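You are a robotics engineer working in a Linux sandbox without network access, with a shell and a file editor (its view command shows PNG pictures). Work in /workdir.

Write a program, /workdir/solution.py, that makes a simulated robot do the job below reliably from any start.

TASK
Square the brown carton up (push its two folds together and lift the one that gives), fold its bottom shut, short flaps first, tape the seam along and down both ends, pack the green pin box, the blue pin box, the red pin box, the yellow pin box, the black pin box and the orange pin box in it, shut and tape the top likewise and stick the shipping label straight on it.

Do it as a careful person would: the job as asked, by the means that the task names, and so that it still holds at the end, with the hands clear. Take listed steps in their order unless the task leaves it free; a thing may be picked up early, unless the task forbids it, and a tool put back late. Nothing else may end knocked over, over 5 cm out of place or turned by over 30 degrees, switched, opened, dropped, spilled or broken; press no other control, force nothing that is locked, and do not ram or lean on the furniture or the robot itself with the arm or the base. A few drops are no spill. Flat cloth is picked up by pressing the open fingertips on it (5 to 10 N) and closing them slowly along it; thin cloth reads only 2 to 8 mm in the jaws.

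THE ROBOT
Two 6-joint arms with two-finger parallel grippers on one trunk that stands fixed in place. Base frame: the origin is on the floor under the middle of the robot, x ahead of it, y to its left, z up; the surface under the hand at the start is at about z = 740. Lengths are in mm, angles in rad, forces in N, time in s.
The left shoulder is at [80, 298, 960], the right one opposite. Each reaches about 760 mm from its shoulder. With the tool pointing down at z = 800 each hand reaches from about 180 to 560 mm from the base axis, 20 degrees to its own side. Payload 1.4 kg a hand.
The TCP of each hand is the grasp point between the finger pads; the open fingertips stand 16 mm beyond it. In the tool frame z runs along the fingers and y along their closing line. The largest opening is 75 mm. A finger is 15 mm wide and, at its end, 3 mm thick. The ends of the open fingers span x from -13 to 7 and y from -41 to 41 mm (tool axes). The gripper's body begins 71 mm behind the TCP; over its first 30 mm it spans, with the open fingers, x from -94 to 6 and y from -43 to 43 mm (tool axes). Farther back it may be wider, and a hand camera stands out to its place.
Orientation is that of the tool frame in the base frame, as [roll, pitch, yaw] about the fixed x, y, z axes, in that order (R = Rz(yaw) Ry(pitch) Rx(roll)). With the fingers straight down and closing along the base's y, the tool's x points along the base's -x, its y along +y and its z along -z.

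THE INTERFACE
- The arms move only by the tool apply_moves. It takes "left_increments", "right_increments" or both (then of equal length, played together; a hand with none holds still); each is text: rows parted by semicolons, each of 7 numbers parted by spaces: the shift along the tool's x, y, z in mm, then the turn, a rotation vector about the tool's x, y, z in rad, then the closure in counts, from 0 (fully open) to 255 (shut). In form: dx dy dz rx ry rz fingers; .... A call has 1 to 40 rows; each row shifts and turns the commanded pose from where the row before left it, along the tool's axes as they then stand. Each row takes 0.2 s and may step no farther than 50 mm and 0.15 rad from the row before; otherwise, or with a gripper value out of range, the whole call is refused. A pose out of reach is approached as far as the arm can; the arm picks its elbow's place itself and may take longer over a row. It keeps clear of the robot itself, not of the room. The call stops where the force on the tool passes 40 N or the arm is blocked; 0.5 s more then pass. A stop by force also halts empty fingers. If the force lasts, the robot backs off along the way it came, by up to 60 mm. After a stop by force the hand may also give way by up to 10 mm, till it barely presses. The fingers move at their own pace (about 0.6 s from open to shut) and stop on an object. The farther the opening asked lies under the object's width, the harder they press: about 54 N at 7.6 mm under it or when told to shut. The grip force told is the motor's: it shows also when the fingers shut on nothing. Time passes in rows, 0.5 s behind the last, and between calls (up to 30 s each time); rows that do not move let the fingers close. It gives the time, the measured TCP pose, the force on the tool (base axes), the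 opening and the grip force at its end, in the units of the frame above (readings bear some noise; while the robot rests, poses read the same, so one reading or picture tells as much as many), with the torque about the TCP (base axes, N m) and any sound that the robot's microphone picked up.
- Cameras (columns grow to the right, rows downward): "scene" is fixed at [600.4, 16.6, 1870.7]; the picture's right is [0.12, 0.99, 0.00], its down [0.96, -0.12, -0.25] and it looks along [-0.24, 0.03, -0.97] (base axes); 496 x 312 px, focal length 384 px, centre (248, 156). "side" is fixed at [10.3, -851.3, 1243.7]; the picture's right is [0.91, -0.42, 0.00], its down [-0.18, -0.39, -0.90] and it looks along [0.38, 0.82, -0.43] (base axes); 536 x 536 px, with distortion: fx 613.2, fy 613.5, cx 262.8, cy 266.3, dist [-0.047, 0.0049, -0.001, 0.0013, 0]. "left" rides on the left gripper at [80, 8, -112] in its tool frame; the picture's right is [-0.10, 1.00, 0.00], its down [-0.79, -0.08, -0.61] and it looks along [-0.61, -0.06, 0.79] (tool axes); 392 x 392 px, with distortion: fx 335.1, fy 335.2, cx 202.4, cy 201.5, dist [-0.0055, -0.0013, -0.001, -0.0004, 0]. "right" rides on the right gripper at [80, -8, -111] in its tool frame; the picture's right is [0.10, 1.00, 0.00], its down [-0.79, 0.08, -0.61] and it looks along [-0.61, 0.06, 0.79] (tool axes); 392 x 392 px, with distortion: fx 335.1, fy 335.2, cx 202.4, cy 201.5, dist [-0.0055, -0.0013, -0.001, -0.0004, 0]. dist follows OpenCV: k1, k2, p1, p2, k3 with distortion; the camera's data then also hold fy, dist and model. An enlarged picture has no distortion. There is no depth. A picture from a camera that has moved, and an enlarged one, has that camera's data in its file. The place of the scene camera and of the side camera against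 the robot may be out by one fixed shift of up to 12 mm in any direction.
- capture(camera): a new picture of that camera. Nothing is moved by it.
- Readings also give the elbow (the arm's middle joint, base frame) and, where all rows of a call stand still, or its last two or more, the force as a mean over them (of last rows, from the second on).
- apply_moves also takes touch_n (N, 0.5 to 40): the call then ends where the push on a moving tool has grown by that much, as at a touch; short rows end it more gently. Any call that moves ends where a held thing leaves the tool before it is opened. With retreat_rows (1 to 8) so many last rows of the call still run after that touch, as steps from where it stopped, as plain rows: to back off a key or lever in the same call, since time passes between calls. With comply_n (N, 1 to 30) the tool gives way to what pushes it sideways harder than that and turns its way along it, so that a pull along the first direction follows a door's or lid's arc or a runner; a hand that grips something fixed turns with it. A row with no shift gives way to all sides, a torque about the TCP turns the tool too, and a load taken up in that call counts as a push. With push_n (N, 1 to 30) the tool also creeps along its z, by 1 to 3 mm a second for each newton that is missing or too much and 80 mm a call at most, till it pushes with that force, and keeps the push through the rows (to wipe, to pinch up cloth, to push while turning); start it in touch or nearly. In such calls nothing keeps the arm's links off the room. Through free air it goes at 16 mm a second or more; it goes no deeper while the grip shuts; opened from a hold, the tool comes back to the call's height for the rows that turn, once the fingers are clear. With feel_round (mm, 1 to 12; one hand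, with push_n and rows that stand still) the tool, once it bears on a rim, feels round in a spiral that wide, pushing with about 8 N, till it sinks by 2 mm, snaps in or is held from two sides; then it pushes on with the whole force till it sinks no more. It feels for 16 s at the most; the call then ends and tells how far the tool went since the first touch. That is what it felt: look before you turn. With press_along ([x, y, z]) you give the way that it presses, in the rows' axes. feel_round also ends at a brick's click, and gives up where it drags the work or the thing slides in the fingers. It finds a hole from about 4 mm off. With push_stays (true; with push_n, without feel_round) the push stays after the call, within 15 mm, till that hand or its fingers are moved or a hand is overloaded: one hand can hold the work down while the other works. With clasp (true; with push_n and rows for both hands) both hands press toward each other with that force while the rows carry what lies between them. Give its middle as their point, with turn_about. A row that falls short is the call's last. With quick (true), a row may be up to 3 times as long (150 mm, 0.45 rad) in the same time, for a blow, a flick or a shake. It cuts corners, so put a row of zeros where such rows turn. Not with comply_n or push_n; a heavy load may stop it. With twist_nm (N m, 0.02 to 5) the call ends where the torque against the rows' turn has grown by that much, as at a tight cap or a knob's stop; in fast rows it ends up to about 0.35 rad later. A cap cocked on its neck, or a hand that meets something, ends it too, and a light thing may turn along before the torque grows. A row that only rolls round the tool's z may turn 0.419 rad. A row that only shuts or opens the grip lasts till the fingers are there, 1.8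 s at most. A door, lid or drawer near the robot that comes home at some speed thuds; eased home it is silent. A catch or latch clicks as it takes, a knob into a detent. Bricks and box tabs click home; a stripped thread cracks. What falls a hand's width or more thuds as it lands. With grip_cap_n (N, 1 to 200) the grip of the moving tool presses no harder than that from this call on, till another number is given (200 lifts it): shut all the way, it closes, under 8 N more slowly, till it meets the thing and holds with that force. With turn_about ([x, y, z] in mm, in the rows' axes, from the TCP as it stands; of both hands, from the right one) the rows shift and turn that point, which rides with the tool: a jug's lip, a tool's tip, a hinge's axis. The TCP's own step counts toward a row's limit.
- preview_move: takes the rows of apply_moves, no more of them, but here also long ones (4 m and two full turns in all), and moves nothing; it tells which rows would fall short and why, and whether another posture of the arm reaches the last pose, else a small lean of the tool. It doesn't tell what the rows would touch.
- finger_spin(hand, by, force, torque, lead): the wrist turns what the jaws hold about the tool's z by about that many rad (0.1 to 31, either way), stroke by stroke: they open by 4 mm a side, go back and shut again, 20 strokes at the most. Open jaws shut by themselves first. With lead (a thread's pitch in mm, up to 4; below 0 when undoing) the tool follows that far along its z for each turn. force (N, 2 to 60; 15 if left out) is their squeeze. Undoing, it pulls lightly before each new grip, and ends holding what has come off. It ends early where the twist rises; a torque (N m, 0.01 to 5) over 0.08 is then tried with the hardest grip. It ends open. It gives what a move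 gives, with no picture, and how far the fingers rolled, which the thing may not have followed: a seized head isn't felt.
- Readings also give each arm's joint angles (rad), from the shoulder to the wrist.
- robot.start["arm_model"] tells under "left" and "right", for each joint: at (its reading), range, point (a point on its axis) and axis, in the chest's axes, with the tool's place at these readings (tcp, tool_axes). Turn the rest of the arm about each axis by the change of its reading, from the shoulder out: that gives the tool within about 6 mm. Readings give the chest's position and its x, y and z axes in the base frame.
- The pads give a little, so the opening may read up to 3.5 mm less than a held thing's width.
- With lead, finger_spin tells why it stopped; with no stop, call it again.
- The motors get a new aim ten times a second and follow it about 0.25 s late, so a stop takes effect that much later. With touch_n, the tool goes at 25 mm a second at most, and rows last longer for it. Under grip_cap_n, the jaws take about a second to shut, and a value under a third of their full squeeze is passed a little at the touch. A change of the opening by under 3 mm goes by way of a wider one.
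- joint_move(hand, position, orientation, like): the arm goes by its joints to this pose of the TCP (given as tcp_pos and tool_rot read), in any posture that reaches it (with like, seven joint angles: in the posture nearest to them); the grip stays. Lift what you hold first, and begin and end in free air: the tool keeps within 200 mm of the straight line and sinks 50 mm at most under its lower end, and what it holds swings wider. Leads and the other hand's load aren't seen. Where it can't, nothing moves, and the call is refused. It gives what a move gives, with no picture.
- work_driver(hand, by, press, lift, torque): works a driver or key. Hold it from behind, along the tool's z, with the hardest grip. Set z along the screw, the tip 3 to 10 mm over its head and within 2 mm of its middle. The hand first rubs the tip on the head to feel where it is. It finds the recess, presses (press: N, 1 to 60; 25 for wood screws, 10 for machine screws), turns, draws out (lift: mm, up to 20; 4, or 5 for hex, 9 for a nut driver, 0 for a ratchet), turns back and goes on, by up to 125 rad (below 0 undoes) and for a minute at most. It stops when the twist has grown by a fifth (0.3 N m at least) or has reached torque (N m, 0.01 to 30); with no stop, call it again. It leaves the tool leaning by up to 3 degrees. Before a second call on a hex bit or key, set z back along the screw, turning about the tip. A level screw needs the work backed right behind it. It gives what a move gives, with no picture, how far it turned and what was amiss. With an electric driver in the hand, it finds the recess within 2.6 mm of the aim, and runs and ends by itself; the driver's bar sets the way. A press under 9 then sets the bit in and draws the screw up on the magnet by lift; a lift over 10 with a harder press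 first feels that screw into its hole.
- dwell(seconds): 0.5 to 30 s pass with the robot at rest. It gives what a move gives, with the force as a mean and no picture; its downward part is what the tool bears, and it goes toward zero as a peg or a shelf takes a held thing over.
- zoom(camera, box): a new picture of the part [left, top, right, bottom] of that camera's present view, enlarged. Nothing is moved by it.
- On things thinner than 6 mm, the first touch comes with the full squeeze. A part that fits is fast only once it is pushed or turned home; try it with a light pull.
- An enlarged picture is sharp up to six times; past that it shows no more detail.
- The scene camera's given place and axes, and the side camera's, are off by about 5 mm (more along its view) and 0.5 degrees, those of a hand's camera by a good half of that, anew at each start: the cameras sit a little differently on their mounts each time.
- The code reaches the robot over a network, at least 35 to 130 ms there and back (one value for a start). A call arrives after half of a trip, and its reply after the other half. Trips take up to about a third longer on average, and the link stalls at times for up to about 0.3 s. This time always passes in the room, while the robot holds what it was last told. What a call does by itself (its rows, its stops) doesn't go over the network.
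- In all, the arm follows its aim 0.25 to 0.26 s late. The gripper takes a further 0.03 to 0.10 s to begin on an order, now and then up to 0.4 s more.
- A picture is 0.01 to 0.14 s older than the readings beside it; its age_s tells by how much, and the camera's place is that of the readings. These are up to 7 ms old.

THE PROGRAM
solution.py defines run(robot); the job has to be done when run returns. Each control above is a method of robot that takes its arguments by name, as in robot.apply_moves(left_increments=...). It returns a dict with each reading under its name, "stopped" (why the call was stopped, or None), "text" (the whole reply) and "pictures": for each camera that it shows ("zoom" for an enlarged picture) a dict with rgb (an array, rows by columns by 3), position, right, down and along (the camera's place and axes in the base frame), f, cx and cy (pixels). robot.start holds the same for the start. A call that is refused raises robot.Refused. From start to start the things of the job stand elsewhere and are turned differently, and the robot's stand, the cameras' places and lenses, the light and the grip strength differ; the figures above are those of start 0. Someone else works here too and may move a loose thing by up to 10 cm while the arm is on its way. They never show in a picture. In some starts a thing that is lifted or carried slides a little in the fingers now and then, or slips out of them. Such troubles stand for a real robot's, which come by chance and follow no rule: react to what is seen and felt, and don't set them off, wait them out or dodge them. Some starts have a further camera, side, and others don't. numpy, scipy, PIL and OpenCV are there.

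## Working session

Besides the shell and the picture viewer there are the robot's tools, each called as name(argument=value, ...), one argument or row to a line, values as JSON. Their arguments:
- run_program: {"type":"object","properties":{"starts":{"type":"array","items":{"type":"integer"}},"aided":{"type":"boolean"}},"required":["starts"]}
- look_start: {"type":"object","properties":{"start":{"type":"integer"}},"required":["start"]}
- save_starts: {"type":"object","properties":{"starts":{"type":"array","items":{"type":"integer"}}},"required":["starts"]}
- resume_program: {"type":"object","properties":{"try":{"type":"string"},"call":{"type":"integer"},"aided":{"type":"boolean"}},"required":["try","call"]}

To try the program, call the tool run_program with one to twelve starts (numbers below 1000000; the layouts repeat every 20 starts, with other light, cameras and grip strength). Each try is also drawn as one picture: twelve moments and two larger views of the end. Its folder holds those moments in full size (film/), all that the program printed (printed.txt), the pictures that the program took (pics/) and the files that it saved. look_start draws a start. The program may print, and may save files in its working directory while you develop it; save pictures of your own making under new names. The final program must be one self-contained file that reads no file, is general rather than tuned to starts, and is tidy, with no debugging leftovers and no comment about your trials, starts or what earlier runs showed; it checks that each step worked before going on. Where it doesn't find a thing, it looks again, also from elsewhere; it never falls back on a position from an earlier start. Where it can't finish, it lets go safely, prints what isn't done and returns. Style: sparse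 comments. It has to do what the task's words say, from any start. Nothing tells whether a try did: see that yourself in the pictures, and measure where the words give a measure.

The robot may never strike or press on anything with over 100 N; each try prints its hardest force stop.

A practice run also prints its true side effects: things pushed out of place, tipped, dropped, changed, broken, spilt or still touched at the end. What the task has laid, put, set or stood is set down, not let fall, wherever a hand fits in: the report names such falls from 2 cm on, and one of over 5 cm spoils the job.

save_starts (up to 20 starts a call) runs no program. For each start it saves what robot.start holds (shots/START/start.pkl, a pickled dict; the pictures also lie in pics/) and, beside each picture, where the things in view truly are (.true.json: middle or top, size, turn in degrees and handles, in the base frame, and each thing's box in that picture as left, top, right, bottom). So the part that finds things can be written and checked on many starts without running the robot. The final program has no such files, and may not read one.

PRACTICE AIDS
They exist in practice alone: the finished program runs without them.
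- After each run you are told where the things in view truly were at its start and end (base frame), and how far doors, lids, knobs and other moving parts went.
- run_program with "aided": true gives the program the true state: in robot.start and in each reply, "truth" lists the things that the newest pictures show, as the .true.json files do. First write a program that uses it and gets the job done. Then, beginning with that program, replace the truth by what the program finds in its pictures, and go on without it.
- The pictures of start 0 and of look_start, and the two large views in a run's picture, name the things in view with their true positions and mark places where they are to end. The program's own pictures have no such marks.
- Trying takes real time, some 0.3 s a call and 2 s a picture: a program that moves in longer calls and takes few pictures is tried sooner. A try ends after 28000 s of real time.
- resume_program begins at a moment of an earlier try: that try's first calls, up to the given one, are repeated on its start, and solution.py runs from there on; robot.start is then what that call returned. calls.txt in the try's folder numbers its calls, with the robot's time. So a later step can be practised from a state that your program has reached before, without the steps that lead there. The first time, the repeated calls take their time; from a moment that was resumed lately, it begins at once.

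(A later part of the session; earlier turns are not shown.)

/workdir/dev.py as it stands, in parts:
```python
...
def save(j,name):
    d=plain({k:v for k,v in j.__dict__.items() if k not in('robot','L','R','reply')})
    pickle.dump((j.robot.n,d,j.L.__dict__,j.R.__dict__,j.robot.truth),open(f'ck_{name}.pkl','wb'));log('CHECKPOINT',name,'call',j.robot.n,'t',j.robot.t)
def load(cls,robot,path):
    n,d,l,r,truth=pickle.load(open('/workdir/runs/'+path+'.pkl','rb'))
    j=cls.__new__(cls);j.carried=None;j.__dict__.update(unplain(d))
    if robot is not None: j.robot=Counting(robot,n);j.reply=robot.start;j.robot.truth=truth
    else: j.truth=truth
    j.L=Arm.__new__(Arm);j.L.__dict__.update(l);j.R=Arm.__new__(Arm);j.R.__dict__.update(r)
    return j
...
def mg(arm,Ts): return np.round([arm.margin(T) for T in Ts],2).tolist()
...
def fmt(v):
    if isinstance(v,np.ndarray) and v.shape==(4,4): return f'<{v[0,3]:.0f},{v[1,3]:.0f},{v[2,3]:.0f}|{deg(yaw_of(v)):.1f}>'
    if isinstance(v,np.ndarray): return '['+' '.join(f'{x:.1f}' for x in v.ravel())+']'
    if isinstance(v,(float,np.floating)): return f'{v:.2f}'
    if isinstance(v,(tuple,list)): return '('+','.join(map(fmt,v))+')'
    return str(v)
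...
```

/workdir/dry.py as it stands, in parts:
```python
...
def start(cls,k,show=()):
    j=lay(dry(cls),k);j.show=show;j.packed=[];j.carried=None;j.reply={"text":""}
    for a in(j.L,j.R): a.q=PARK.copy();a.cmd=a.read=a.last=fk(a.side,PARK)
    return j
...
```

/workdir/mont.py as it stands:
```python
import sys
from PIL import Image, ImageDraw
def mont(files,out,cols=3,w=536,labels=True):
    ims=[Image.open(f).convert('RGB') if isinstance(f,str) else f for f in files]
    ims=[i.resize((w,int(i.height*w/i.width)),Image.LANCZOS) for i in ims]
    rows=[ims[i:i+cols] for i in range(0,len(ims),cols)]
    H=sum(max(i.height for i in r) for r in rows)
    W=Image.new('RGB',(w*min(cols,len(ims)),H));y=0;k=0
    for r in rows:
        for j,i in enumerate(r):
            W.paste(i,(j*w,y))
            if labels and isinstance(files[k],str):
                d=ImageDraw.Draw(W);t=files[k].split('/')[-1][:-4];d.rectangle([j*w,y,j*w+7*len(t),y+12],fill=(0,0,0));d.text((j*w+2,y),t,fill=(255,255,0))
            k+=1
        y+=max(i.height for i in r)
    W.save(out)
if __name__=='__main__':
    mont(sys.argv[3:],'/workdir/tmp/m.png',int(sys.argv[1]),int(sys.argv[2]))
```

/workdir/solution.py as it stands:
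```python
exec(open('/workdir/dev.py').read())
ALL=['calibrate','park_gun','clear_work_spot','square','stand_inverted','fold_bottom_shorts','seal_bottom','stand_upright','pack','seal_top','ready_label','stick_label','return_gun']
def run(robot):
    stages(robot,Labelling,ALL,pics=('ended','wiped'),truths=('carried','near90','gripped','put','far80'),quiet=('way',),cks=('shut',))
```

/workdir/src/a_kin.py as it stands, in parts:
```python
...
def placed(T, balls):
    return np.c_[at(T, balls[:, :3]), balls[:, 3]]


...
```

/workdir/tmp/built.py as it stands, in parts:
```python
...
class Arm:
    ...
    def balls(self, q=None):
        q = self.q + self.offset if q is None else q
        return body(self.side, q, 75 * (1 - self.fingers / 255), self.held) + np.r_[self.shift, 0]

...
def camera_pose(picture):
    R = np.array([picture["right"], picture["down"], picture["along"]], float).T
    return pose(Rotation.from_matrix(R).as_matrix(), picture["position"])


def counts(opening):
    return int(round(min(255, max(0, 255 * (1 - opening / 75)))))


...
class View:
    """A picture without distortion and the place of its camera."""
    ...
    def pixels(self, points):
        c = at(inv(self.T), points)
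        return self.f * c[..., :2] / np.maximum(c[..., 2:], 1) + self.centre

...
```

```bash
cd /workdir && cat > tmp/t1.py <<'E'
exec(open('/workdir/dev.py').read())
for s in (21,22,23,25,26,27,29,30,31):
    j=load(Labelling,None,f'058_start{s}/ck_stand_upright')
    L=j.L;C=j.packing_spot
    print(s,fmt(C),'off',deg(L.offset))
    for across in (30,-30):
        for nm,st in (('NEAR',NEAR[1]),('FAR',FAR[1])):
            way=[C @ tip([across * np.interp(z, [80, 213], [1, 0.5]), v, z], ry(-across / 600) @ rx(-rad(lean)) @ -Z, Y) for v, z, lean in ENTRY + st]
            q=L.ik(way[-1])-L.offset
            print('  ',across,nm,mg(L,way),np.round(q,2).tolist())
E
python3 tmp/t1.py; grep -E " put " runs/058_start2[1-7]/log.txt | cut -c1-110; cat src/f_gun.py
```

```text
21 <362,-17,740|43.6> off [-0.   0.3  0.1  3.5  0.  -1.1]
   30 NEAR [0.54, 0.45, 0.45, 0.27, 0.39] [0.79, 1.11, 0.99, 1.12, 1.62, 0.01]
   30 FAR [0.54, 0.45, 0.45, 0.43, 0.7, 1.03, 1.04] [0.79, 0.82, 1.5, 0.44, 1.61, -0.02]
   -30 NEAR [0.54, 0.45, 0.45, 0.27, 0.39] [0.88, 1.11, 0.98, 1.12, 1.51, 0.08]
   -30 FAR [0.54, 0.45, 0.45, 0.43, 0.7, 1.03, 1.03] [0.88, 0.83, 1.49, 0.44, 1.54, 0.1]
22 <330,-45,740|38.1> off [-0.2  0.6  0.4 -0.8 -0.7 -0.9]
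   30 NEAR [0.5, 0.4, 0.39, 0.18, 0.3] [0.86, 1.18, 0.86, 1.24, 1.64, -0.02]
   30 FAR [0.5, 0.4, 0.39, 0.35, 0.64, 0.97, 0.97] [0.86, 0.87, 1.42, 0.53, 1.62, -0.04]
   -30 NEAR [0.5, 0.4, 0.39, 0.18, 0.3] [0.95, 1.17, 0.87, 1.24, 1.53, 0.05]
   -30 FAR [0.5, 0.4, 0.39, 0.35, 0.64, 0.97, 0.97] [0.95, 0.87, 1.43, 0.53, 1.55, 0.07]
23 <330,-45,740|38.1> off [-0.2  0.7  0.5  1.  -0.3  2. ]
   30 NEAR [0.53, 0.42, 0.42, 0.21, 0.33] [0.88, 1.17, 0.86, 1.21, 1.63, -0.06]
   30 FAR [0.53, 0.42, 0.42, 0.38, 0.67, 0.97, 0.97] [0.87, 0.86, 1.42, 0.5, 1.61, -0.08]
   -30 NEAR [0.53, 0.42, 0.41, 0.2, 0.33] [0.96, 1.17, 0.86, 1.21, 1.52, 0.01]
   -30 FAR [0.53, 0.42, 0.41, 0.38, 0.67, 0.97, 0.97] [0.96, 0.86, 1.42, 0.5, 1.55, 0.03]
25 <330,-45,740|38.1> off [-0.3  0.7  0.7  0.6 -0.8 -3.3]
   30 NEAR [0.53, 0.42, 0.42, 0.21, 0.33] [0.88, 1.17, 0.86, 1.21, 1.64, 0.03]
   30 FAR [0.53, 0.42, 0.42, 0.38, 0.67, 0.98, 0.97] [0.87, 0.87, 1.42, 0.5, 1.62, 0.01]
   -30 NEAR [0.53, 0.42, 0.41, 0.21, 0.33] [0.96, 1.18, 0.86, 1.21, 1.53, 0.1]
   -30 FAR [0.53, 0.42, 0.41, 0.38, 0.67, 0.97, 0.97] [0.96, 0.87, 1.42, 0.5, 1.55, 0.12]
26 <330,-45,740|38.1> off [ 0.1  0.5 -0.1  1.9 -0.7 -0.6]
   30 NEAR [0.53, 0.44, 0.44, 0.24, 0.36] [0.87, 1.13, 0.94, 1.17, 1.64, -0.01]
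   30 FAR [0.53, 0.44, 0.44, 0.41, 0.69, 1.01, 1.01] [0.87, 0.84, 1.47, 0.48, 1.62, -0.03]
   -30 NEAR [0.53, 0.44, 0.44, 0.24, 0.36] [0.96, 1.13, 0.94, 1.17, 1.53, 0.06]
   -30 FAR [0.53, 0.44, 0.44, 0.41, 0.69, 1.0, 1.01] [0.96, 0.84, 1.47, 0.48, 1.55, 0.08]
27 <330,-45,740|38.1> off [ 0.   0.2 -0.2 -0.6 -1.2 -3.2]
   30 NEAR [0.48, 0.38, 0.37, 0.16, 0.28] [0.86, 1.18, 0.86, 1.25, 1.65, 0.02]
   30 FAR [0.48, 0.38, 0.37, 0.33, 0.62, 0.96, 0.96] [0.86, 0.86, 1.43, 0.54, 1.63, -0.0]
   -30 NEAR [0.48, 0.38, 0.37, 0.16, 0.29] [0.95, 1.18, 0.86, 1.25, 1.54, 0.09]
   -30 FAR [0.48, 0.38, 0.37, 0.33, 0.62, 0.96, 0.96] [0.95, 0.86, 1.43, 0.54, 1.56, 0.11]
29 <323,-50,740|36.9> off [ 0.1  0.5 -0.1  6.2  0.8  0.1]
   30 NEAR [0.53, 0.46, 0.46, 0.29, 0.41] [0.92, 1.07, 1.05, 1.05, 1.61, 0.0]
   30 FAR [0.53, 0.46, 0.46, 0.44, 0.71, 1.04, 1.07] [0.92, 0.79, 1.54, 0.39, 1.6, -0.02]
   -30 NEAR [0.53, 0.46, 0.46, 0.28, 0.41] [1.01, 1.07, 1.04, 1.05, 1.5, 0.08]
   -30 FAR [0.53, 0.46, 0.46, 0.44, 0.71, 1.03, 1.07] [1.01, 0.79, 1.53, 0.39, 1.54, 0.1]
30 <330,-45,740|38.1> off [ 0.6  0.5  0.1  0.1  2.5 -0.5]
   30 NEAR [0.51, 0.42, 0.42, 0.22, 0.34] [0.85, 1.13, 0.95, 1.19, 1.58, -0.03]
   30 FAR [0.51, 0.42, 0.42, 0.39, 0.67, 1.0, 1.01] [0.85, 0.84, 1.47, 0.51, 1.56, -0.05]
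   -30 NEAR [0.51, 0.42, 0.42, 0.22, 0.34] [0.93, 1.13, 0.95, 1.19, 1.47, 0.04]
   -30 FAR [0.51, 0.42, 0.42, 0.39, 0.67, 1.0, 1.02] [0.94, 0.83, 1.47, 0.51, 1.49, 0.06]
31 <367,-12,740|44.6> off [-0.1  0.5 -0.2 -1.1  0.8  0.3]
   30 NEAR [0.47, 0.37, 0.36, 0.15, 0.28] [0.74, 1.17, 0.86, 1.26, 1.61, -0.05]
   30 FAR [0.47, 0.37, 0.36, 0.33, 0.62, 0.95, 0.96] [0.74, 0.86, 1.43, 0.55, 1.59, -0.08]
   -30 NEAR [0.47, 0.37, 0.36, 0.15, 0.28] [0.83, 1.17, 0.87, 1.26, 1.5, 0.02]
   -30 FAR [0.47, 0.37, 0.36, 0.33, 0.62, 0.95, 0.97] [0.83, 0.86, 1.43, 0.55, 1.52, 0.04]
runs/058_start21/log.txt:596s #361 put [-0.9 3.2 -1.2] [-0.1 0.5 -0.3] C[422, 38, 790] yaw-47 tilt90 backW=92 
runs/058_start21/log.txt:630s #382 put [1.2 4.0 -3.4] [1.0 -1.9 -1.2] C[422, 38, 790] yaw-47 tilt90 backW=92 r
runs/058_start21/log.txt:665s #405 put [1.0 18.7 -13.7] [0.9 -0.5 -0.7] C[419, 35, 790] yaw-46 tilt90 backW=92
runs/058_start21/log.txt:710s #436 put [0.0 13.4 -15.6] [-0.6 0.5 0.2] C[419, 35, 790] yaw-46 tilt90 backW=92 
runs/058_start21/log.txt:754s #467 put [-0.7 15.6 -15.2] [-0.2 -1.6 0.0] C[419, 35, 790] yaw-46 tilt90 backW=9
runs/058_start21/log.txt:800s #499 put [-0.7 17.0 -14.0] [-0.2 -1.2 -1.0] C[419, 35, 790] yaw-46 tilt90 backW=
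runs/058_start22/log.txt:621s #366 put [-2.3 15.0 -15.0] [-1.9 1.3 -0.3] C[401, 8, 791] yaw-52 tilt90 backW=92
runs/058_start22/log.txt:665s #401 put [-0.3 20.8 -14.2] [1.6 -1.4 0.1] C[401, 8, 792] yaw-52 tilt90 backW=92 
runs/058_start22/log.txt:707s #434 put [-0.8 13.8 -17.7] [0.5 -1.0 2.4] C[400, 9, 790] yaw-52 tilt90 backW=92 
runs/058_start23/log.txt:550s #321 put [-1.0 14.2 -15.8] [1.4 -0.8 -0.6] C[405, 5, 791] yaw-52 tilt90 backW=92
runs/058_start23/log.txt:593s #354 put [-1.5 17.9 -14.8] [0.4 -0.1 -0.8] C[405, 4, 792] yaw-52 tilt90 backW=92
runs/058_start23/log.txt:636s #384 put [-1.6 19.6 -13.1] [1.4 -0.4 -0.3] C[406, 4, 793] yaw-52 tilt90 backW=92
runs/058_start23/log.txt:679s #417 put [0.0 13.5 -16.4] [-1.1 1.3 -1.4] C[405, 4, 792] yaw-52 tilt90 backW=92 
runs/058_start25/log.txt:558s #325 put [-2.5 4.0 -3.5] [-2.1 1.0 -0.9] C[404, 3, 790] yaw-53 tilt90 backW=92 r
runs/058_start25/log.txt:592s #345 put [1.2 15.1 -17.2] [-0.2 -0.6 -0.5] C[406, 5, 790] yaw-51 tilt90 backW=92
runs/058_start25/log.txt:638s #377 put [-0.1 16.0 -15.2] [0.2 -1.5 0.3] C[407, 4, 792] yaw-51 tilt90 backW=92 
runs/058_start25/log.txt:683s #409 put [-1.7 20.2 -14.3] [0.8 -1.6 0.3] C[408, 4, 792] yaw-51 tilt90 backW=92 
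runs/058_start25/log.txt:730s #443 put [0.9 16.8 -15.1] [0.3 -2.8 0.3] C[409, 5, 792] yaw-51 tilt90 backW=92 r
runs/058_start26/log.txt:604s #345 put [-0.7 4.7 -2.0] [-0.5 0.6 -1.1] C[406, 7, 790] yaw-53 tilt90 backW=92 r
runs/058_start26/log.txt:640s #368 put [-1.2 17.0 -13.1] [1.2 -0.6 0.1] C[407, 8, 790] yaw-52 tilt90 backW=92 
runs/058_start26/log.txt:686s #401 put [-2.6 15.2 -13.5] [1.0 -0.8 -0.2] C[407, 7, 790] yaw-52 tilt90 backW=92
runs/058_start26/log.txt:730s #432 put [-3.0 14.4 -13.1] [-1.2 0.4 0.4] C[407, 7, 791] yaw-52 tilt90 backW=92 
runs/058_start26/log.txt:778s #466 put [-1.2 15.5 -13.4] [-0.3 -0.4 0.4] C[407, 7, 791] yaw-52 tilt90 backW=92
runs/058_start27/log.txt:570s #327 put [-1.3 16.0 -14.3] [1.3 -1.0 0.1] C[403, 2, 792] yaw-52 tilt90 backW=92 
runs/058_start27/log.txt:624s #360 put [-2.2 17.2 -14.3] [-1.7 1.7 -0.5] C[404, 2, 793] yaw-52 tilt90 backW=92
runs/058_start27/log.txt:678s #393 put [-3.1 13.4 -15.1] [-0.2 -0.7 -0.1] C[403, 2, 792] yaw-52 tilt90 backW=9
runs/058_start27/log.txt:731s #426 put [-1.2 5.5 -3.4] [0.0 0.1 -0.6] C[406, 0, 790] yaw-53 tilt90 backW=92


GUN_WEIGHT, GUN_MIDDLE, HANDLE_WIDTH = 4.8, vec(-125, 45, 0), 21.5


def gun_grasp(tilt, way):
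    """The tool in the gun's frame; way is +1 with the camera toward the nose, -1 toward the handle's end."""
    return pose(axes(ry(-rad(tilt)) @ -Z, way * X), [-188 + 2 * way, 33.3, -2])


TAPING_GRASP = gun_grasp(20, 1)
PLAIN_GRASPS = [gun_grasp(tilt, -1) for tilt in (25, 16, 35)]


def outline(frame, x0, x1, y0, y1, z=15.0):
    """Points along the sides of an oblong, as balls."""
    corners = [(x0, y0), (x1, y0), (x1, y1), (x0, y1), (x0, y0)]
    points = np.vstack([np.linspace(a, b, 12) for a, b in zip(corners, corners[1:])])
    return placed(frame, np.c_[points, np.tile([z, 0], (len(points), 1))])


class Layout(Sight):
    """Chooses where on the table each step is done."""

    def inside_table(self, points):
        x, y, _ = at(inv(self.leaflet), points).T
        return min(x.min() + 335, y.min() + 575, 510 - y.max())

    def from_boxes(self, balls):
        return outside(balls, [b for name in COLOURS for b in self.blocks.get(name, [])] + [MAST])

    def squaring_spot(self, slack=0.0):
        """Where the flat carton should lie, with room for the hands at its folds."""
        here = self.carton

        def worth(F, _):
            fold = np.vstack([outline(F, -128, 128, 60, 112), outline(F, -20, 60, 112, 135)])
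            right = at(F, -286 * Y)
            lacks = [self.from_boxes(outline(F, -128, 128, -272, 112)) - 25, self.from_boxes(fold) - 42,
                     outside(outline(F, -128, 128, -272, 112, 5), self.blocks["leaflet"]) - 8,
                     F[0, 3] - 305, right[0] - np.interp(right[1], [-450, -300], [345, 305]), (440 - F[0, 3]) / 2,
                     self.inside_table(at(F, [[-40, -110, 0], [-40, 110, 0]])), (F[0, 3] - F[1, 3] - 275) / 3]
            far, turn = gap_between(F, here)
            return np.minimum(lacks, 0).sum() - 0.05 * far - 10 * turn - slack * (F is not here)

        return best_of([here] + [level(here[0, 3] + x, here[1, 3] + y, TABLE, yaw_of(here) * k) for k in (1, 0.5, 0)
                                 for x in range(-40, 101, 10) for y in range(-90, 21, 10)], worth)[0]

    def plan_spots(self):
        """Where the carton is shut and taped (the gun must clear the mast), turned over, and packed."""
        foot = self.leaflet[0, 3]
        x = np.clip(380, foot - 230, foot - 134)
        y, yaw = (np.interp(x, [337, 355, 380, 420], a) for a in ([-160, -145, -110, -80], [26, 31, 39, 47]))
        self.work_spot = level(x, y, TABLE, rad(yaw))
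        self.standing_spot = level(np.clip(335, foot - 243, foot - 150), -40, TABLE)
        x = np.clip(330, foot - 220, foot - 150)
        self.middle_spot = level(x, -40, TABLE)
        across = math.sqrt(438 ** 2 - (x - 60) ** 2)
        self.packing_spot = level(x, 300 - across, TABLE, math.atan2(x - 60, across))

    def parking_spot(self, flat):
        """A place for the gun, out of the way and turned so that the hand can take it either way round."""
        things = self.things(("table", "gun")) + flat_blocks(flat)
        fold = [block(flat, -40, 70, -300, -270, 0, 200)]
        carton = [block(self.work_spot, -83, 83, -113, 113, 0, 200)]

        def worth(G, floor):
            balls = placed(G, GUN_PLAN)
            values = [(outside(balls, things) - 4) / 25, outside(balls, fold) / 25, outside(balls, carton) / 130,
                      (self.inside_table(at(G, [GUN_MIDDLE])) - 10) / 60]
            bonus = 0.1 * np.minimum(values, 1.5).sum()
            for grasps in ([TAPING_GRASP], PLAIN_GRASPS):
                if min(1, *values) + bonus > floor:
                    values.append(1.3 * self.grasp_for([G], grasps, floor / 1.3 - bonus)[1])
            return min(1, *values) + bonus

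        options = [level(*self.on_table(x, y), TABLE + 29, rad(yaw)) @ pose(None, -GUN_MIDDLE)
                   for x in range(-320, 70, 20) for y in range(-560, -230, 20) for yaw in range(-135, 136, 10)]
        return best_of([G for G in options if self.R.margin(G @ TAPING_GRASP) > 0.05], worth)[0]

    def grasp_for(self, places, grasps, floor=-math.inf):
        return best_of(grasps, lambda H, best: self.ease(self.R, [shifted(G @ H, h * Z) for G in places for h in (0, 80)],
                                                         ("arm", "gun", "table"), max(best, floor)))


class Gun(Layout):
    def look_for_gun(self):
        middle = at(self.gun, [-140, 45, 0])
        self.park(self.R)
        self.set_gun(self.seek("tape gun", find_gun, middle, (230, 230), [self.scene_view(middle, 280)]))

    def take_gun(self, grasps, bound_for=()):
        R = self.R
        self.look_for_gun()
        looked_twice = False
        for _ in range(4):
            H, ease = self.grasp_for([self.gun, *bound_for], grasps)
            T, middle = self.gun @ H, at(self.gun, [-140, 45, 0])
            R.fingers = counts(50)
            self.travel({R: shifted(T, 80 * Z)})
            self.move({R: shifted(T, 50 * Z)})
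            self.settle(R)
            view, before = self.scene_view(middle, 280), self.gun
            self.note("above", ease, gun_stays(view, before), view)
            if gun_stays(view, before) or looked_twice:
                break
            self.look_for_gun()
            looked_twice = gap_between(before, self.gun)[0] < 8
        if self.gun_home is None:
            self.gun_home = self.gun
        need(not self.move({R: T}, step=15, touch_n=18), "the hand met something over the tape gun")
        self.settle(R, tries=2)
        self.grip(R, 0, grip_cap_n=200)
        need(self.holds(R, HANDLE_WIDTH), "the tape gun's handle was missed")
        self.grasp, R.held = H, placed(inv(H), GUN_BALLS)
        R.loads["weight"] = GUN_WEIGHT * Z, at(inv(H), GUN_MIDDLE)
        del self.blocks["gun"]
        self.move({R: shifted(T, 70 * Z)}, step=15)
        need(self.holds(R, HANDLE_WIDTH), "the tape gun slipped from the fingers")

    def lay_gun(self, G):
        R, T = self.R, G @ self.grasp
        self.travel({R: shifted(T, 70 * Z)})
        self.move({R: shifted(T, 25 * Z)})
        self.settle(R)
        self.move({R: T}, step=8)
        R.loads, R.held = {}, None
        self.move({R: T}, rest=2)
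        self.set_gun(G)
        self.grip(R, 50)
        self.move({R: shifted(T, 80 * Z)})

    def put_gun_down(self):
        """Lays the gun on its spot if it is still in the hand."""
        R = self.R
        for _ in range(3):
            if "gun" not in self.blocks and self.holds(R, HANDLE_WIDTH):
                succeeds(self.lay_gun, self.gun_spot)
        if "gun" not in self.blocks:
            self.set_gun(level(*at(R.now @ inv(self.grasp), GUN_MIDDLE)[:2], TABLE + 29) @ pose(None, -GUN_MIDDLE))
            super().withdraw(R)

    def withdraw(self, *arms):
        R = self.R
        if R in arms and "gun" not in self.blocks:
            R.push()
            R.last = None
            succeeds(self.move, {R: shifted(R.now, 50 * Z)})
            self.put_gun_down()
        super().withdraw(*arms)

    def move_gun(self, G):
        def step(_):
            self.take_gun(PLAIN_GRASPS, [G])
            self.lay_gun(G)
            self.look_for_gun()
            far, turn = gap_between(self.gun @ pose(None, GUN_MIDDLE), G @ pose(None, GUN_MIDDLE))
            self.note("gun", far, deg(turn))
            need(far < 20 and turn < 0.2, "the tape gun does not lie where it should")

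        self.persist(step, 4)

    def park_gun(self):
        self.plan_spots()
        self.gun_spot = self.parking_spot(self.squaring_spot(6))
        self.move_gun(self.gun_spot)
```

```bash
cd /workdir && sed -n '316,324p' runs/058_start23/calls.txt | cut -c1-700; head -c 600 runs/058_start23/printed.txt; ls runs/058_start23/film runs/058_start23/pics | head -30 | tr '\n' ' '
```

```text
316 543.3 s apply_moves
317 544.1 s apply_moves
318 546.4 s apply_moves
319 547.2 s apply_moves
320 550.4 s apply_moves
321 550.4 s capture
322 553.6 s apply_moves
323 553.7 s zoom
324 554.0 s capture
runs/058_start23/film: 00_0s.png 01_42s.png 02_102s.png 03_144s.png 04_195s.png 05_287s.png 06_429s.png 07_528s.png 08_581s.png 09_624s.png 10_679s.png 11_683s.png  runs/058_start23/pics: 000_left.json 000_left.png 000_right.json 000_right.png 000_scene.json 000_scene.png 000_side.json 000_side.png 003_zoom.json 003_zoom.png 004_zoom.json 004_zoom.png 005_zoom.json 005_zoom.png 006_zoom.json 
```

```bash
cd /workdir && python3 mont.py 2 700 runs/058_start23/film/10_679s.png runs/058_start23/s03_failed_side.png
```

```text
(no output)
```

View /workdir/tmp/m.png

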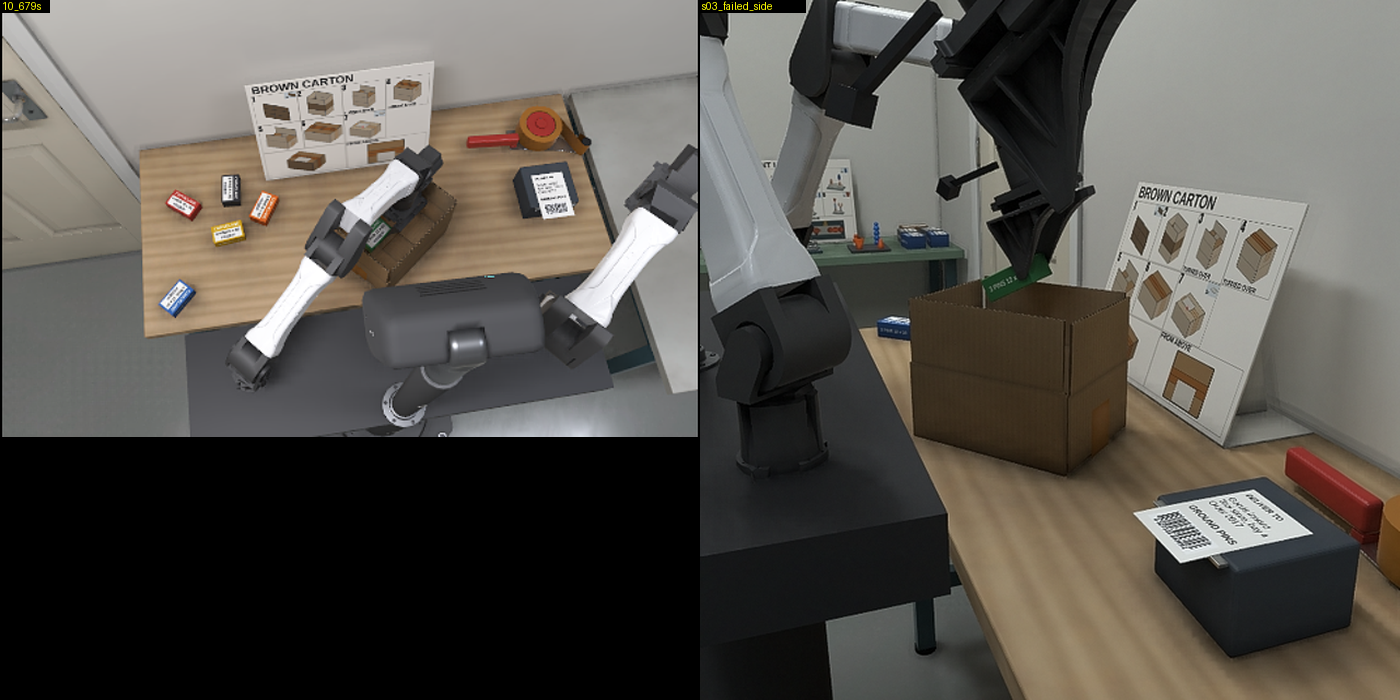

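```bash
cd /workdir && cat > tmp/t1.py <<'E'
exec(open('/workdir/dev.py').read())
j=load(Labelling,None,f'058_start23/ck_stand_upright')
L=j.L;C=j.packing_spot;L.fingers=counts(44)
for nm,st in (('NEAR',NEAR[1][-1]),('n0',(11,17,0)),('FAR',FAR[1][-1])):
    v,z,lean=st;across=30
    T=C @ tip([across, v, z], ry(-across / 600) @ rx(-rad(lean)) @ -Z, Y)
    b=L.balls(L.ik(T));P=placed(inv(C),b)
    print(nm);print(np.round(P[6:]).astype(int).tolist())
E
python3 tmp/t1.py; python3 mont.py 2 700 runs/058_start2{1,5,6,7}/film/10*.png
```

```text
NEAR
[[13, 176, 325, 40], [16, 96, 351, 36], [17, 55, 329, 36], [19, 14, 308, 37], [20, -27, 286, 38], [22, -68, 264, 38], [22, -68, 264, 38], [21, -63, 228, 39], [21, -58, 191, 40], [25, -71, 112, 44], [25, -24, 119, 44], [23, -54, 160, 40], [27, -30, 80, 26], [28, -6, 51, 14], [23, 33, 147, 10], [23, 78, 164, 20], [6, 8, 21, 6], [2, -5, 55, 12], [-5, -79, 81, 19], [54, 8, 24, 6], [54, -5, 57, 12], [59, -79, 85, 19]]
n0
[[13, 200, 370, 40], [16, 116, 383, 36], [17, 79, 355, 36], [18, 42, 328, 37], [20, 4, 300, 38], [21, -33, 273, 38], [21, -33, 273, 38], [21, -33, 236, 39], [21, -33, 199, 40], [25, -57, 123, 44], [25, -9, 123, 44], [22, -33, 168, 40], [27, -21, 85, 26], [28, -1, 53, 14], [24, 51, 143, 10], [23, 98, 153, 20], [6, 9, 22, 6], [2, 1, 57, 12], [-6, -69, 93, 19], [54, 9, 24, 6], [54, 1, 59, 12], [58, -69, 97, 19]]
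FAR
[[12, 218, 395, 40], [15, 134, 399, 36], [16, 99, 368, 36], [17, 65, 337, 37], [19, 31, 306, 38], [20, -4, 275, 38], [20, -4, 275, 38], [20, -15, 240, 39], [21, -27, 205, 40], [24, -73, 140, 44], [25, -27, 125, 44], [22, -36, 175, 40], [26, -50, 92, 26], [28, -41, 56, 14], [25, 36, 125, 10], [25, 84, 120, 20], [6, -41, 23, 6], [2, -38, 59, 12], [-7, -93, 115, 19], [54, -41, 26, 6], [54, -38, 61, 12], [57, -93, 118, 19]]
```

```bash
cd /workdir && sed -n '/CHECKPOINT stand_upright/,$p' runs/058_start20/log.txt | cut -c1-330 | head -20; echo; sed -n '/731s/,$p' runs/058_start27/log.txt | cut -c1-330 | head -30; sed -n '/CHECKPOINT stand_upright/,$p' runs/058_start21/log.txt | cut -c1-330 | head -12
```

```text
CHECKPOINT stand_upright call 293 t 512.9
513s #294 locate 0 (0.49) 0.00 <364,-41,740|0.6> from <365,-42,740|0.6> C[445, -40, 790] yaw-90 tilt90
513s #294 clasp (81.50,0,35) 1.00 
523s #299 drawing 2.50 
534s #306 locate 0 (0.54) 0.00 <376,-12,740|45.4> from <370,-9,740|45.1> C[432, 47, 790] yaw-45 tilt90
534s #308 locate 0 (0.53) 0.00 <376,-12,740|45.7> from <376,-12,740|45.4> C[432, 47, 790] yaw-45 tilt90
538s #311 boxseen 0.68 <0,-1,0|0.1> 
544s #315 gripped green 43.70 C[432, 47, 790] yaw-45 tilt90 leftW=88
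   STOP 316 stopped in row 8 (left hand): the held thing left the tool; the comman [0.0, 0.0, -0.5] [-0.9, 0.0, -0.7]
546s #318 failed stopped in row 8 (left hand): the held thing left the tool; the commanded pose is now the  C[432, 47, 790] yaw-45 tilt90 leftW=88 box[323, 339, 777]t90 box[354, 459, 755]t0 box[396, 262, 755]t0 box[507, 438, 755]t0 box[524, 306, 755]t0 box[601, 437, 755]t0
563s #333 failed the green pin box was not found C[432, 47, 790] yaw-45 tilt90 leftW=88 box[323, 339, 777]t90 box[354, 459, 755]t0 box[396, 262, 755]t0 box[507, 438, 755]t0 box[524, 306, 755]t0 box[601, 437, 755]t0
578s #345 failed the green pin box was not found C[432, 47, 790] yaw-45 tilt90 leftW=88 box[323, 339, 777]t90 box[354, 459, 755]t0 box[396, 262, 755]t0 box[507, 438, 755]t0 box[524, 306, 755]t0 box[601, 437, 755]t0
593s #357 failed the green pin box was not found C[432, 47, 790] yaw-45 tilt90 leftW=88 box[323, 339, 777]t90 box[354, 459, 755]t0 box[396, 262, 755]t0 box[507, 438, 755]t0 box[524, 306, 755]t0 box[601, 437, 755]t0
GAVE UP in pack the green pin box was not found
593s #359 failed end C[432, 47, 790] yaw-45 tilt90 leftW=88 box[323, 339, 777]t90 box[354, 459, 755]t0 box[396, 262, 755]t0 box[507, 438, 755]t0 box[524, 306, 755]t0 box[601, 437, 755]t0

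731s #426 put [-1.2 5.5 -3.4] [0.0 0.1 -0.6] C[406, 0, 790] yaw-53 tilt90 backW=92
742s #432 locate 0 (0.50) 0.00 <340,-48,740|37.5> from <338,-48,740|38.1> C[407, 1, 790] yaw-52 tilt90 gun[526, -537, 769] yaw-104 tilt0
752s #437 boxseen 0.67 <0,-1,0|0.0> 
756s #442 failed the blue pin box was missed C[419, -19, 790] yaw-55 tilt90 backW=92 leftW=88 box[415, -100, 762]t0 box[248, 194, 755]t0 box[252, 316, 755]t0 box[337, 275, 755]t0 box[484, 204, 755]t0 box[426, 346, 755]t0
767s #448 locate 0 (0.44) 0.00 <351,-66,740|34.3> from <340,-48,740|37.5> C[420, -20, 790] yaw-55 tilt90 gun[526, -537, 769] yaw-104 tilt0
775s #451 boxseen 0.66 <0,-1,0|0.1> 
   STOP 454 stopped in row 1 (left hand): the arm was blocked (forearm on somethin [0.5, -0.1, 1.1] [-0.5, -0.2, -0.3]
780s #456 failed the blue pin box was missed C[420, -20, 790] yaw-55 tilt90 backW=92 leftW=88 box[415, -100, 762]t0 box[247, 200, 755]t0 box[252, 316, 755]t0 box[337, 275, 755]t0 box[484, 204, 755]t0 box[426, 346, 755]t0
792s #463 locate 0 (0.46) 0.00 <352,-67,740|34.6> from <351,-66,740|34.3> C[420, -20, 790] yaw-55 tilt90 gun[526, -537, 769] yaw-104 tilt0
799s #466 boxseen 0.68 <0,-1,0|-0.1> 
804s #471 failed the blue pin box was missed C[420, -20, 790] yaw-55 tilt90 backW=92 leftW=88 ltf=13 box[415, -100, 762]t0 box[249, 200, 755]t0 box[252, 316, 755]t0 box[337, 275, 755]t0 box[484, 204, 755]t0 box[426, 346, 755]t0
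814s #477 locate 0 (0.48) 0.00 <352,-68,740|34.8> from <352,-67,740|34.6> C[420, -20, 790] yaw-55 tilt90 gun[526, -537, 769] yaw-104 tilt0
822s #480 boxseen 0.67 <-1,-1,0|0.1> 
   STOP 482 stopped in row 1 (left hand): the arm was blocked (forearm on somethin [-0.1, -0.3, -0.9] [0.1, 0.1, -0.5]
826s #484 failed stopped in row 1 (left hand): the arm was blocked (forearm on something outside); the comm C[423, -24, 790] yaw-56 tilt90 backW=92 leftW=88 box[417, -104, 762]t0 box[249, 204, 755]t0 box[252, 316, 755]t0 box[337, 275, 755]t0 box[484, 204, 755]t0 box[426, 346, 755]t0
GAVE UP in pack stopped in row 1 (left hand): the arm was blocked (forearm on something outside); the commanded pose is now the measured one
826s #486 failed end C[423, -24, 790] yaw-56 tilt90 backW=92 leftW=88 box[417, -104, 762]t0 box[249, 204, 755]t0 box[252, 316, 755]t0 box[337, 275, 755]t0 box[484, 204, 755]t0 box[426, 346, 755]t0
CHECKPOINT stand_upright call 278 t 483.2
483s #279 locate 0 (0.47) 0.00 <354,-41,740|1.3> from <354,-42,740|1.1> C[440, -40, 790] yaw-89 tilt90
483s #279 clasp (81.50,0,35) 1.00 
494s #285 drawing 2.50 
505s #292 locate 0 (0.46) 0.00 <358,-18,740|44.1> from <362,-17,740|43.6> C[421, 39, 790] yaw-46 tilt90
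505s #293 clasp restage green 1.00 1.00 
511s #296 boxseen 0.66 <-2,3,0|-0.1> 
517s #301 gripped green 44.70 C[421, 39, 790] yaw-46 tilt90 leftW=88
531s #311 locate 0 (0.47) 0.00 <359,-19,740|44.2> from <358,-18,740|44.1> C[421, 39, 790] yaw-46 tilt90
537s #316 boxseen 0.18 <3,-5,0|0.4> 
537s #318 failed the green pin box is not where it was C[421, 39, 790] yaw-46 tilt90 leftW=88 box[653, 331, 755]t0 box[545, 404, 755]t0 box[390, 318, 755]t0 box[310, 333, 755]t0 box[514, 267, 755]t0 box[433, 435, 755]t0
545s #323 clasp restage green 1.00 1.00 
```

```bash
cd /workdir && cat src/e_sight.py src/h_tape.py
```

```text
GUN_BALLS = np.array([[-285, 33, 0, 18], [-255, 33, 0, 18], [-225, 33, 0, 18], [-195, 33, 0, 18], [-106, 58, 0, 56],
                      [-60, 20, 0, 30], [-150, 45, 0, 30], [-25, 10, 0, 26], [0, 0, 0, 22]], float)


GUN_PLAN = np.array([[a, 33, -5, 12] for a in range(-285, -150, 20)] + [[-106, 58, -15, 55], [-150, 45, -15, 15], [-60, 15, -15, 20],
                     [-25, 15, -15, 20], [0, 0, -15, 13]], float)


def gun_blocks(gun):
    return [block(gun, -297, -160, 21, 45, -29, 16), block(gun, -165, -50, 4, 114, -29, 29),
            block(gun, -60, 13, -13, 40, -29, 29)]


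def flat_blocks(flat):
    return [block(flat, -128, 128, -272, 112, 0, 12)]


class Sight(Motion):
    def __init__(self, robot):
        super().__init__(robot)
        picture = robot.start["pictures"]["scene"]
        self.scene = View(picture, camera_pose(picture))
        self.leaflet = self.gun = self.gun_home = self.label = self.carton = self.carried = None
        self.boxes, self.packed = {}, []

    def hand_view(self, arm, box=(0, 0, 392, 392)):
        picture = self.robot.zoom(camera=arm.name, box=[int(v) for v in box])["pictures"]["zoom"]
        view = View(picture, arm.now @ arm.mount, arm)
        half = arm.gap / 2
        for s in (-1, 1):
            finger = [[9, s * (half - 1), 19], [9, s * (half + 5), 19], [9, s * (half + 14), -20],
                      [9, s * (half + 50), -75], [9, s * (half - 2), -75], [-16, s * (half - 2), 19],
                      [-55, s * (half - 2), -55], [-16, s * (half + 5), 19]]
            outline = cv2.convexHull(view.pixels(at(arm.now, finger)).astype(np.int32))
            cv2.fillConvexPoly(view.free, outline, 0)
        view.free[max(0, int(view.centre[1] + 0.42 * view.f)):] = 0
        view.hide(self.other(arm).balls()[4:])
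        return view

    def scene_view(self, middle, reach):
        """Enlarges the scene camera's picture round a point."""
        corners = self.scene.pixels([middle + reach * rz(a)[:, 0] for a in rad(np.arange(0, 360, 45))])
        size = self.scene.rgb.shape[1::-1]
        low, high = np.clip(corners.min(0), 0, np.subtract(size, 40)), np.clip(corners.max(0) + 1, 40, size)
        picture = self.robot.zoom(camera="scene", box=[int(v) for v in (*low, *high)])["pictures"]["zoom"]
        view = View(picture, self.scene.T)
        for arm in (self.L, self.R):
            view.hide(arm.balls())
        return view

    def view_from(self, arm, target, distance, near=None):
        """Takes a picture of a place from as steeply above it as the arm can, without straying far from near."""
        near = arm.ik(arm.aim if near is None else near)
        bearing = math.atan2(target[1] + 300 * arm.side, target[0] - 60)

        def posed(option):
            tilt, swing, roll = rad(option)
            frame = pose(rz(bearing + swing) @ ry(-tilt) @ rz(roll) @ axes(-Z, Y), target)
            return frame @ pose(None, -distance * Z) @ pose(rx(-0.22)) @ inv(arm.mount)

        def worth(option, floor):
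            T = posed(option)
            cost = option[0] / 60 + 0.15 * abs(arm.ik(T) - near).max()
            return min(0.7, self.ease(arm, [T], (), (floor + cost) / 3)) * 3 - cost

        option, _ = best_of(itertools.product((10, 25, 40, 55), (0, -35, 35), (0, -45, 45, -90, 90)), worth)
        arm.fingers = 0
        self.travel({arm: posed(option)})
        return self.hand_view(arm)

    def calibrate(self):
        """Looks over the table with all three cameras, and fits the robot's model to the pictures."""
        L, R = self.L, self.R
        self.park(L, R)
        views = [self.scene_view(vec(*middle), reach) for middle, reach in
                 (((430, 310, 760), 290), ((590, 0, 860), 270), ((370, -60, 750), 300), ((400, -430, 780), 270))]
        for left, right in zip(TOUR["left"], TOUR["right"]):
            self.travel({L: np.array(left), R: np.array(right)})
            views += [self.hand_view(L), self.hand_view(R)]
            if right[0] > 1:
                views.insert(4, self.scene_view(vec(400, -480, 780), 300))
        bundle = Bundle(views, (L, R))
        if len(bundle.points) < 30:
            raise Failed("the cameras' pictures could not be matched")
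        for arm, x in ((L, bundle.x), (R, bundle.x[15:])):
            arm.offset, arm.shift, arm.last = x[:6], bundle.shift(arm.side)[0], None
            arm.mount = arm.nominal_mount @ pose(rot(x[6:9]), x[9:12])
        for view in views + [self.scene]:
            view.T = bundle.camera(view)[0]
        self.survey(views, bundle.points)

    def survey(self, views, points):
        left = [view for view in views if view.side < 0]
        self.leaflet = find_leaflet(points, views[1:2])
        self.blocks["leaflet"] = [block(self.leaflet @ pose(ry(LEAFLET_LEAN)), -2, 70, -214, 214, 0, 310),
                                  block(self.leaflet, 0, 136, -214, 214, 0, 60)]
        self.blocks["wall"] = [block(self.leaflet, 130, 300, -1000, 1000, -100, 1000)]
        for view in views[:1] + left:
            if len(self.boxes) < len(COLOURS):
                for name, (_, box) in find_boxes(view, self.on_table(-130, 350), (260, 260)).items():
                    self.set_box(name, self.boxes.get(name, box))
        self.set_gun(self.seek("tape gun", find_gun, self.on_table(-130, -350), (230, 200), views[4:2:-1]))
        self.set_label(self.seek("label", find_label, self.on_table(-150, -520), (230, 180), views[4:2:-1]))
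        self.carton = find_flat(views[2:3], level(*self.on_table(-190, 40), TABLE), 130)[1]
        self.blocks["carton"] = flat_blocks(self.carton)

    def seek(self, name, find, middle, half, views):
        """Looks for a thing on the right in these views, then with the right hand from above."""
        places = ([*(middle[:2] + shift), TABLE + 50] for shift in ((0, 0), (-90, -50), (90, -50), (0, 90)))
        for view in itertools.chain(views, (self.view_from(self.R, vec(*place), 340) for place in places)):
            found = find(view, middle, half)
            if found is not None:
                return found
        raise Failed(f"the {name} was not found")

    def on_table(self, x, y):
        """A place on the table, from the foot of the leaflet."""
        return at(self.leaflet, [x, y, 0])[:2]

    def set_box(self, name, box):
        self.boxes[name], self.blocks[name] = box, [block(box, -37.5, 37.5, -22, 22, -30, 0)]

    def set_gun(self, gun):
        self.gun, self.blocks["gun"] = gun, gun_blocks(gun)

    def set_label(self, label):
        self.label = label
        self.blocks["feeder"] = [block(label, -60, 60, -34, 86, -75, 0)]
        self.blocks["label"] = [block(label, -38, 38, -57, 57, -3, 1)]


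TAIL, END_LEAN = 52.0, 52.0
ON_WALL, ON_TOP, IN_AIR = vec(0.5, 0, 0.6), vec(0.5, 0.6, 0), vec(0.6, 0.6, 0.6)


class Taping(Carton):
    def gun_on(self, top, s, h, lean):
        """The tool with the gun's roller s along the seam and h over the top, the handle leaning forward."""
        lean = rad(lean)
        nose, back = -(Z * math.cos(lean) + Y * math.sin(lean)), Z * math.sin(lean) - Y * math.cos(lean)
        return self.carton @ pose(np.column_stack([nose, back, np.cross(nose, back)]), [0, s, top + h]) @ self.grasp

    def roll(self, s, h, lean, force=(0, 0), free=IN_AIR, **options):
        """Moves the roller, pressing along and up; what it lags by in the free directions is added to the next move."""
        R, C, roller = self.R, self.carton, inv(self.grasp)[:3, 3]
        R.push(C[:3, :3] @ vec(0, *force), roller)
        self.move({R: shifted(self.gun_on(self.top, s, h, lean), C[:3, :3] @ self.lag)}, **{"step": 6, **options})
        place = R.where(C, roller) - self.top * Z
        self.lag = np.clip(self.lag + free * (vec(0, s, h) - place), -14, 14)
        self.note("roll", s, h, place, self.lag, self.heard.count("rip"))
        return place

    def pinning(self, poses):
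        """Where the left fingertips can press on the far flap while the gun passes these poses."""
        L, R = self.L, self.R
        passing = np.vstack([R.balls(R.ik(T)) for T in poses])
        passing[np.arange(len(passing)) % (len(passing) // len(poses)) > 27, 3] -= 30

        def hand(option, up=0.0):
            v, inward, along, turn = option
            return self.carton @ tip([62, v, self.top + up], vec(-inward, -along, -1), rz(rad(turn)) @ Y)

        def worth(option, floor):
            value = min(1.0, min(L.margin(hand(option, up)) for up in (0, 30)) / 0.12)
            if value > floor:
                value = min(value, (between(L.balls(L.ik(hand(option))), passing) - 15) / 45)
            return min(value, self.ease(L, [hand(option, up) for up in (0, 34)], ("arm", "carton"), floor)) if value > floor else value

        option, ease = best_of(itertools.product((20, -20, 55, -60, 90), (0.5, 0.8, 1.1, 1.5, 1.9), (0.4, 0.8, 0, 1.3, -0.3),
                                                 (0, 45, -45, -90, 90)), worth)
        self.note("clasp", option, ease)
        return hand(option), hand(option, 30)

    def pin(self):
        """The left hand makes way for the gun and holds the carton down by its far edge."""
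        L = self.L
        L.push()
        self.move({L: shifted(L.aim, self.carton[:3, :3] @ vec(0, 15, 22))}, step=12)
        L.fingers = 255
        pin, over = self.pinning([self.gun_on(self.top, *e) for e in (
            (-55, 12, 14), (0, 12, 20), (50, 12, 32), (105, 12, END_LEAN), (128, 5, END_LEAN), (128, -TAIL, END_LEAN),
            (133, -TAIL, 36))])
        self.travel({L: over})
        self.move({L: pin}, step=10)
        L.push(-22 * Z)
        self.move({L: pin}, rest=2)

    def start_strip(self):
        """Feels for the top, then lays tape up the right end wall and onto the seam. Corners are passed unloaded."""
        R = self.R
        self.lag = np.zeros(3)
        R.push()
        self.travel({R: self.gun_on(self.top, -92, 45, 12)})
        self.move({R: self.gun_on(self.top, -92, 26, 12)})
        self.settle(R)
        self.roll(-92, 12, 12, (0, -1.5), ON_TOP, step=4, rest=1)
        above = self.roll(-92, 12, 12, (0, -2), ON_TOP, rest=1)[2] - 11.5
        need(abs(above) < 12, "the roller did not meet the flaps")
        self.grasp = shifted(self.grasp, -above * X)
        for s, h in ((-100, 28), (-145, 20), (-145, -TAIL)):
            self.roll(s, h, 12, step=14, free=IN_AIR * (h < 0))
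        self.heard = ""
        self.roll(-127, -TAIL, 12, free=ON_WALL)
        self.lag[1] = 0
        wall = self.roll(-125, -TAIL, 12, (6.5, 0), ON_WALL, rest=3)[1]
        self.carton = shifted(self.carton, (wall + 123.5) * self.carton[:3, 1])
        self.roll(-125, -38, 12, (6.5, 1.5), ON_WALL, step=4)
        self.heard = self.heard.replace("snap", "")
        for h in (-25, -13):
            self.roll(-125, h, 12, (6.5, 1.5), ON_WALL, step=4)
        self.note("wall")
        for s, h, force, free in ((-125, -13, (3, 0.7), ON_WALL), (-125, -13, (0.3, 0), ON_WALL), (-124, 6, (0, 0), ON_WALL),
                                  (-114, 15, (0, 0), IN_AIR), (-104, 15, (0, 0), IN_AIR)):
            self.roll(s, h, 12, force, free)
        self.lag[2] = 0
        self.roll(-104, 12, 12, (0, -2), ON_TOP)
        self.roll(-104, 12, 12, (0, -6.5), ON_TOP, rest=2)
        for s in (-80, -55):
            self.roll(s, 12, 12, (1, -6.5), ON_TOP)
        need("snap" not in self.heard and self.heard.count("rip") > 2, "the tape did not take")

    def end_strip(self):
        """Runs on along the seam and down the left end wall, and tips the blade onto the tape."""
        for s, lean in ((-15, 18), (25, 26), (55, 38), (80, 50), (93, END_LEAN), (103, END_LEAN)):
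            self.roll(s, 12, lean, (0.9, -6.5), ON_TOP, step=7)
        self.note("laid")
        for s, h, force, free in ((103, 12, (0.4, -3), ON_TOP), (103, 12, (0, -0.3), ON_TOP), (120, 12, (0, 0), ON_TOP),
                                  (130, 2, (0, 0), IN_AIR), (130, -10, (0, 0), IN_AIR)):
            self.roll(s, h, END_LEAN, force, free)
        self.lag[1] = 0
        self.roll(127, -10, END_LEAN, (-2, 0), ON_WALL)
        self.roll(127, -10, END_LEAN, (-6.5, 0), ON_WALL, rest=2)
        for h in (-26, -42):
            self.roll(127, h, END_LEAN, (-6.5, -1.3), ON_WALL, step=4)
        whole = "snap" not in self.heard and self.heard.count("rip") > 10
        self.heard = ""
        self.roll(127, -TAIL - 2, END_LEAN, (-6.5, -1.3), ON_WALL, step=4)
        self.note("down")
        for lean in (42, 36, 30):
            if "snap" not in self.heard or lean == 42:
                self.roll(127, -TAIL, lean, (-4, 0), ON_WALL, turn=0.05, rest=2)
        whole &= "snap" in self.heard
        self.roll(138, -TAIL, 36)
        self.roll(150, -10, 22, step=14)
        self.roll(150, 60, 5, step=20)
        self.R.push()
        self.note("ended", whole)
        need(whole, "the tape did not come off in one piece")

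    def tape(self, top):
        """The left hand is holding both long flaps down."""
        L, self.top = self.L, top
        self.persist(lambda _: self.take_gun([TAPING_GRASP]), 4, [self.R])
        self.start_strip()
        self.note("started")
        self.pin()
        self.end_strip()
        L.push()
        self.move({L: shifted(L.aim, 30 * Z)})
        self.park(L)

    def seal(self, hinge, v, shape, shut):
        """Shuts the flaps and tapes them; after a mishap it goes on from the flaps that are bent by then."""
        self.bent = 0

        def step(_):
            if not self.bent:
                self.draw_to(self.work_spot, shape)
                shut()
                self.check_shut(hinge)
            else:
                self.locate(ajar_edges(hinge))
                if max(np.divide(gap_between(self.carton, self.work_spot), (22, rad(9)))) > 1:
                    self.slide_to(self.work_spot, hinge - 30)
                    self.locate(ajar_edges(hinge))
                if self.bent == 1:
                    self.shut_longs(hinge, v)
                    self.check_shut(hinge)
                else:
                    self.press_longs(hinge)
            self.tape(hinge + 3)

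        self.persist(step, 5)
        self.put_gun_down()

    def seal_bottom(self):
        self.seal(HINGE_INVERTED, 40, CREASED, self.shut_bottom)

    def seal_top(self):
        self.seal(HINGE_UPRIGHT, 85, UPRIGHT_OPEN, self.shut_top)
```

```bash
cd /workdir && cat > tmp/t1.py <<'E'
exec(open('/workdir/dev.py').read())
import glob
out=[]
for k in (0,1,2,3,4,5,6,7):
    st=pickle.load(open(f'shots/{k}/start.pkl','rb'))
    if 'side' not in st['pictures']: continue
    p=st['pictures']['side'];V=View(p,camera_pose(p))
    im=cv2.resize(V.rgb,None,fx=4,fy=4,interpolation=cv2.INTER_CUBIC)
    a=Arm('right',st);b=a.balls(a.q)
    px=V.pixels(b[:,:3]);d=at(inv(V.T),b[:,:3])[:,2]
    for (u,v),r,z in list(zip(px,b[:,3],d))[9:22]: cv2.circle(im,(int(u*4+1.5),int(v*4+1.5)),int(4*V.f*r/z),(255,0,0),1,cv2.LINE_AA)
    u,v=(px[14]*4).astype(int)
    c=im[max(0,v-380):v+420,max(0,u-400):u+400];Image.fromarray(c).save(f'tmp/w{k}.png');out.append(k);print(k,a.q,px[14])
E
python3 tmp/t1.py; python3 mont.py 2 640 $(ls tmp/w[0-9].png | head -4)
```

```text
0 [0.9 0.5 1.3 1.4 1.6 0.9] [200.7  68.3]
1 [0.8 0.4 1.4 1.3 1.6 0.8] [196.8 111.8]
2 [0.9 0.5 1.3 1.4 1.6 0.9] [200.3 138.4]
3 [0.9 0.5 1.2 1.4 1.6 0.9] [344.8  68.9]
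4 [0.8 0.4 1.3 1.4 1.6 0.8] [247.9  49.8]
5 [0.9 0.6 1.1 1.5 1.6 0.9] [288.2  66.2]
6 [0.8 0.3 1.6 1.3 1.6 0.8] [208.   90.9]
7 [0.6 0.3 1.5 1.3 1.6 0.6] [333.3  35.3]
```

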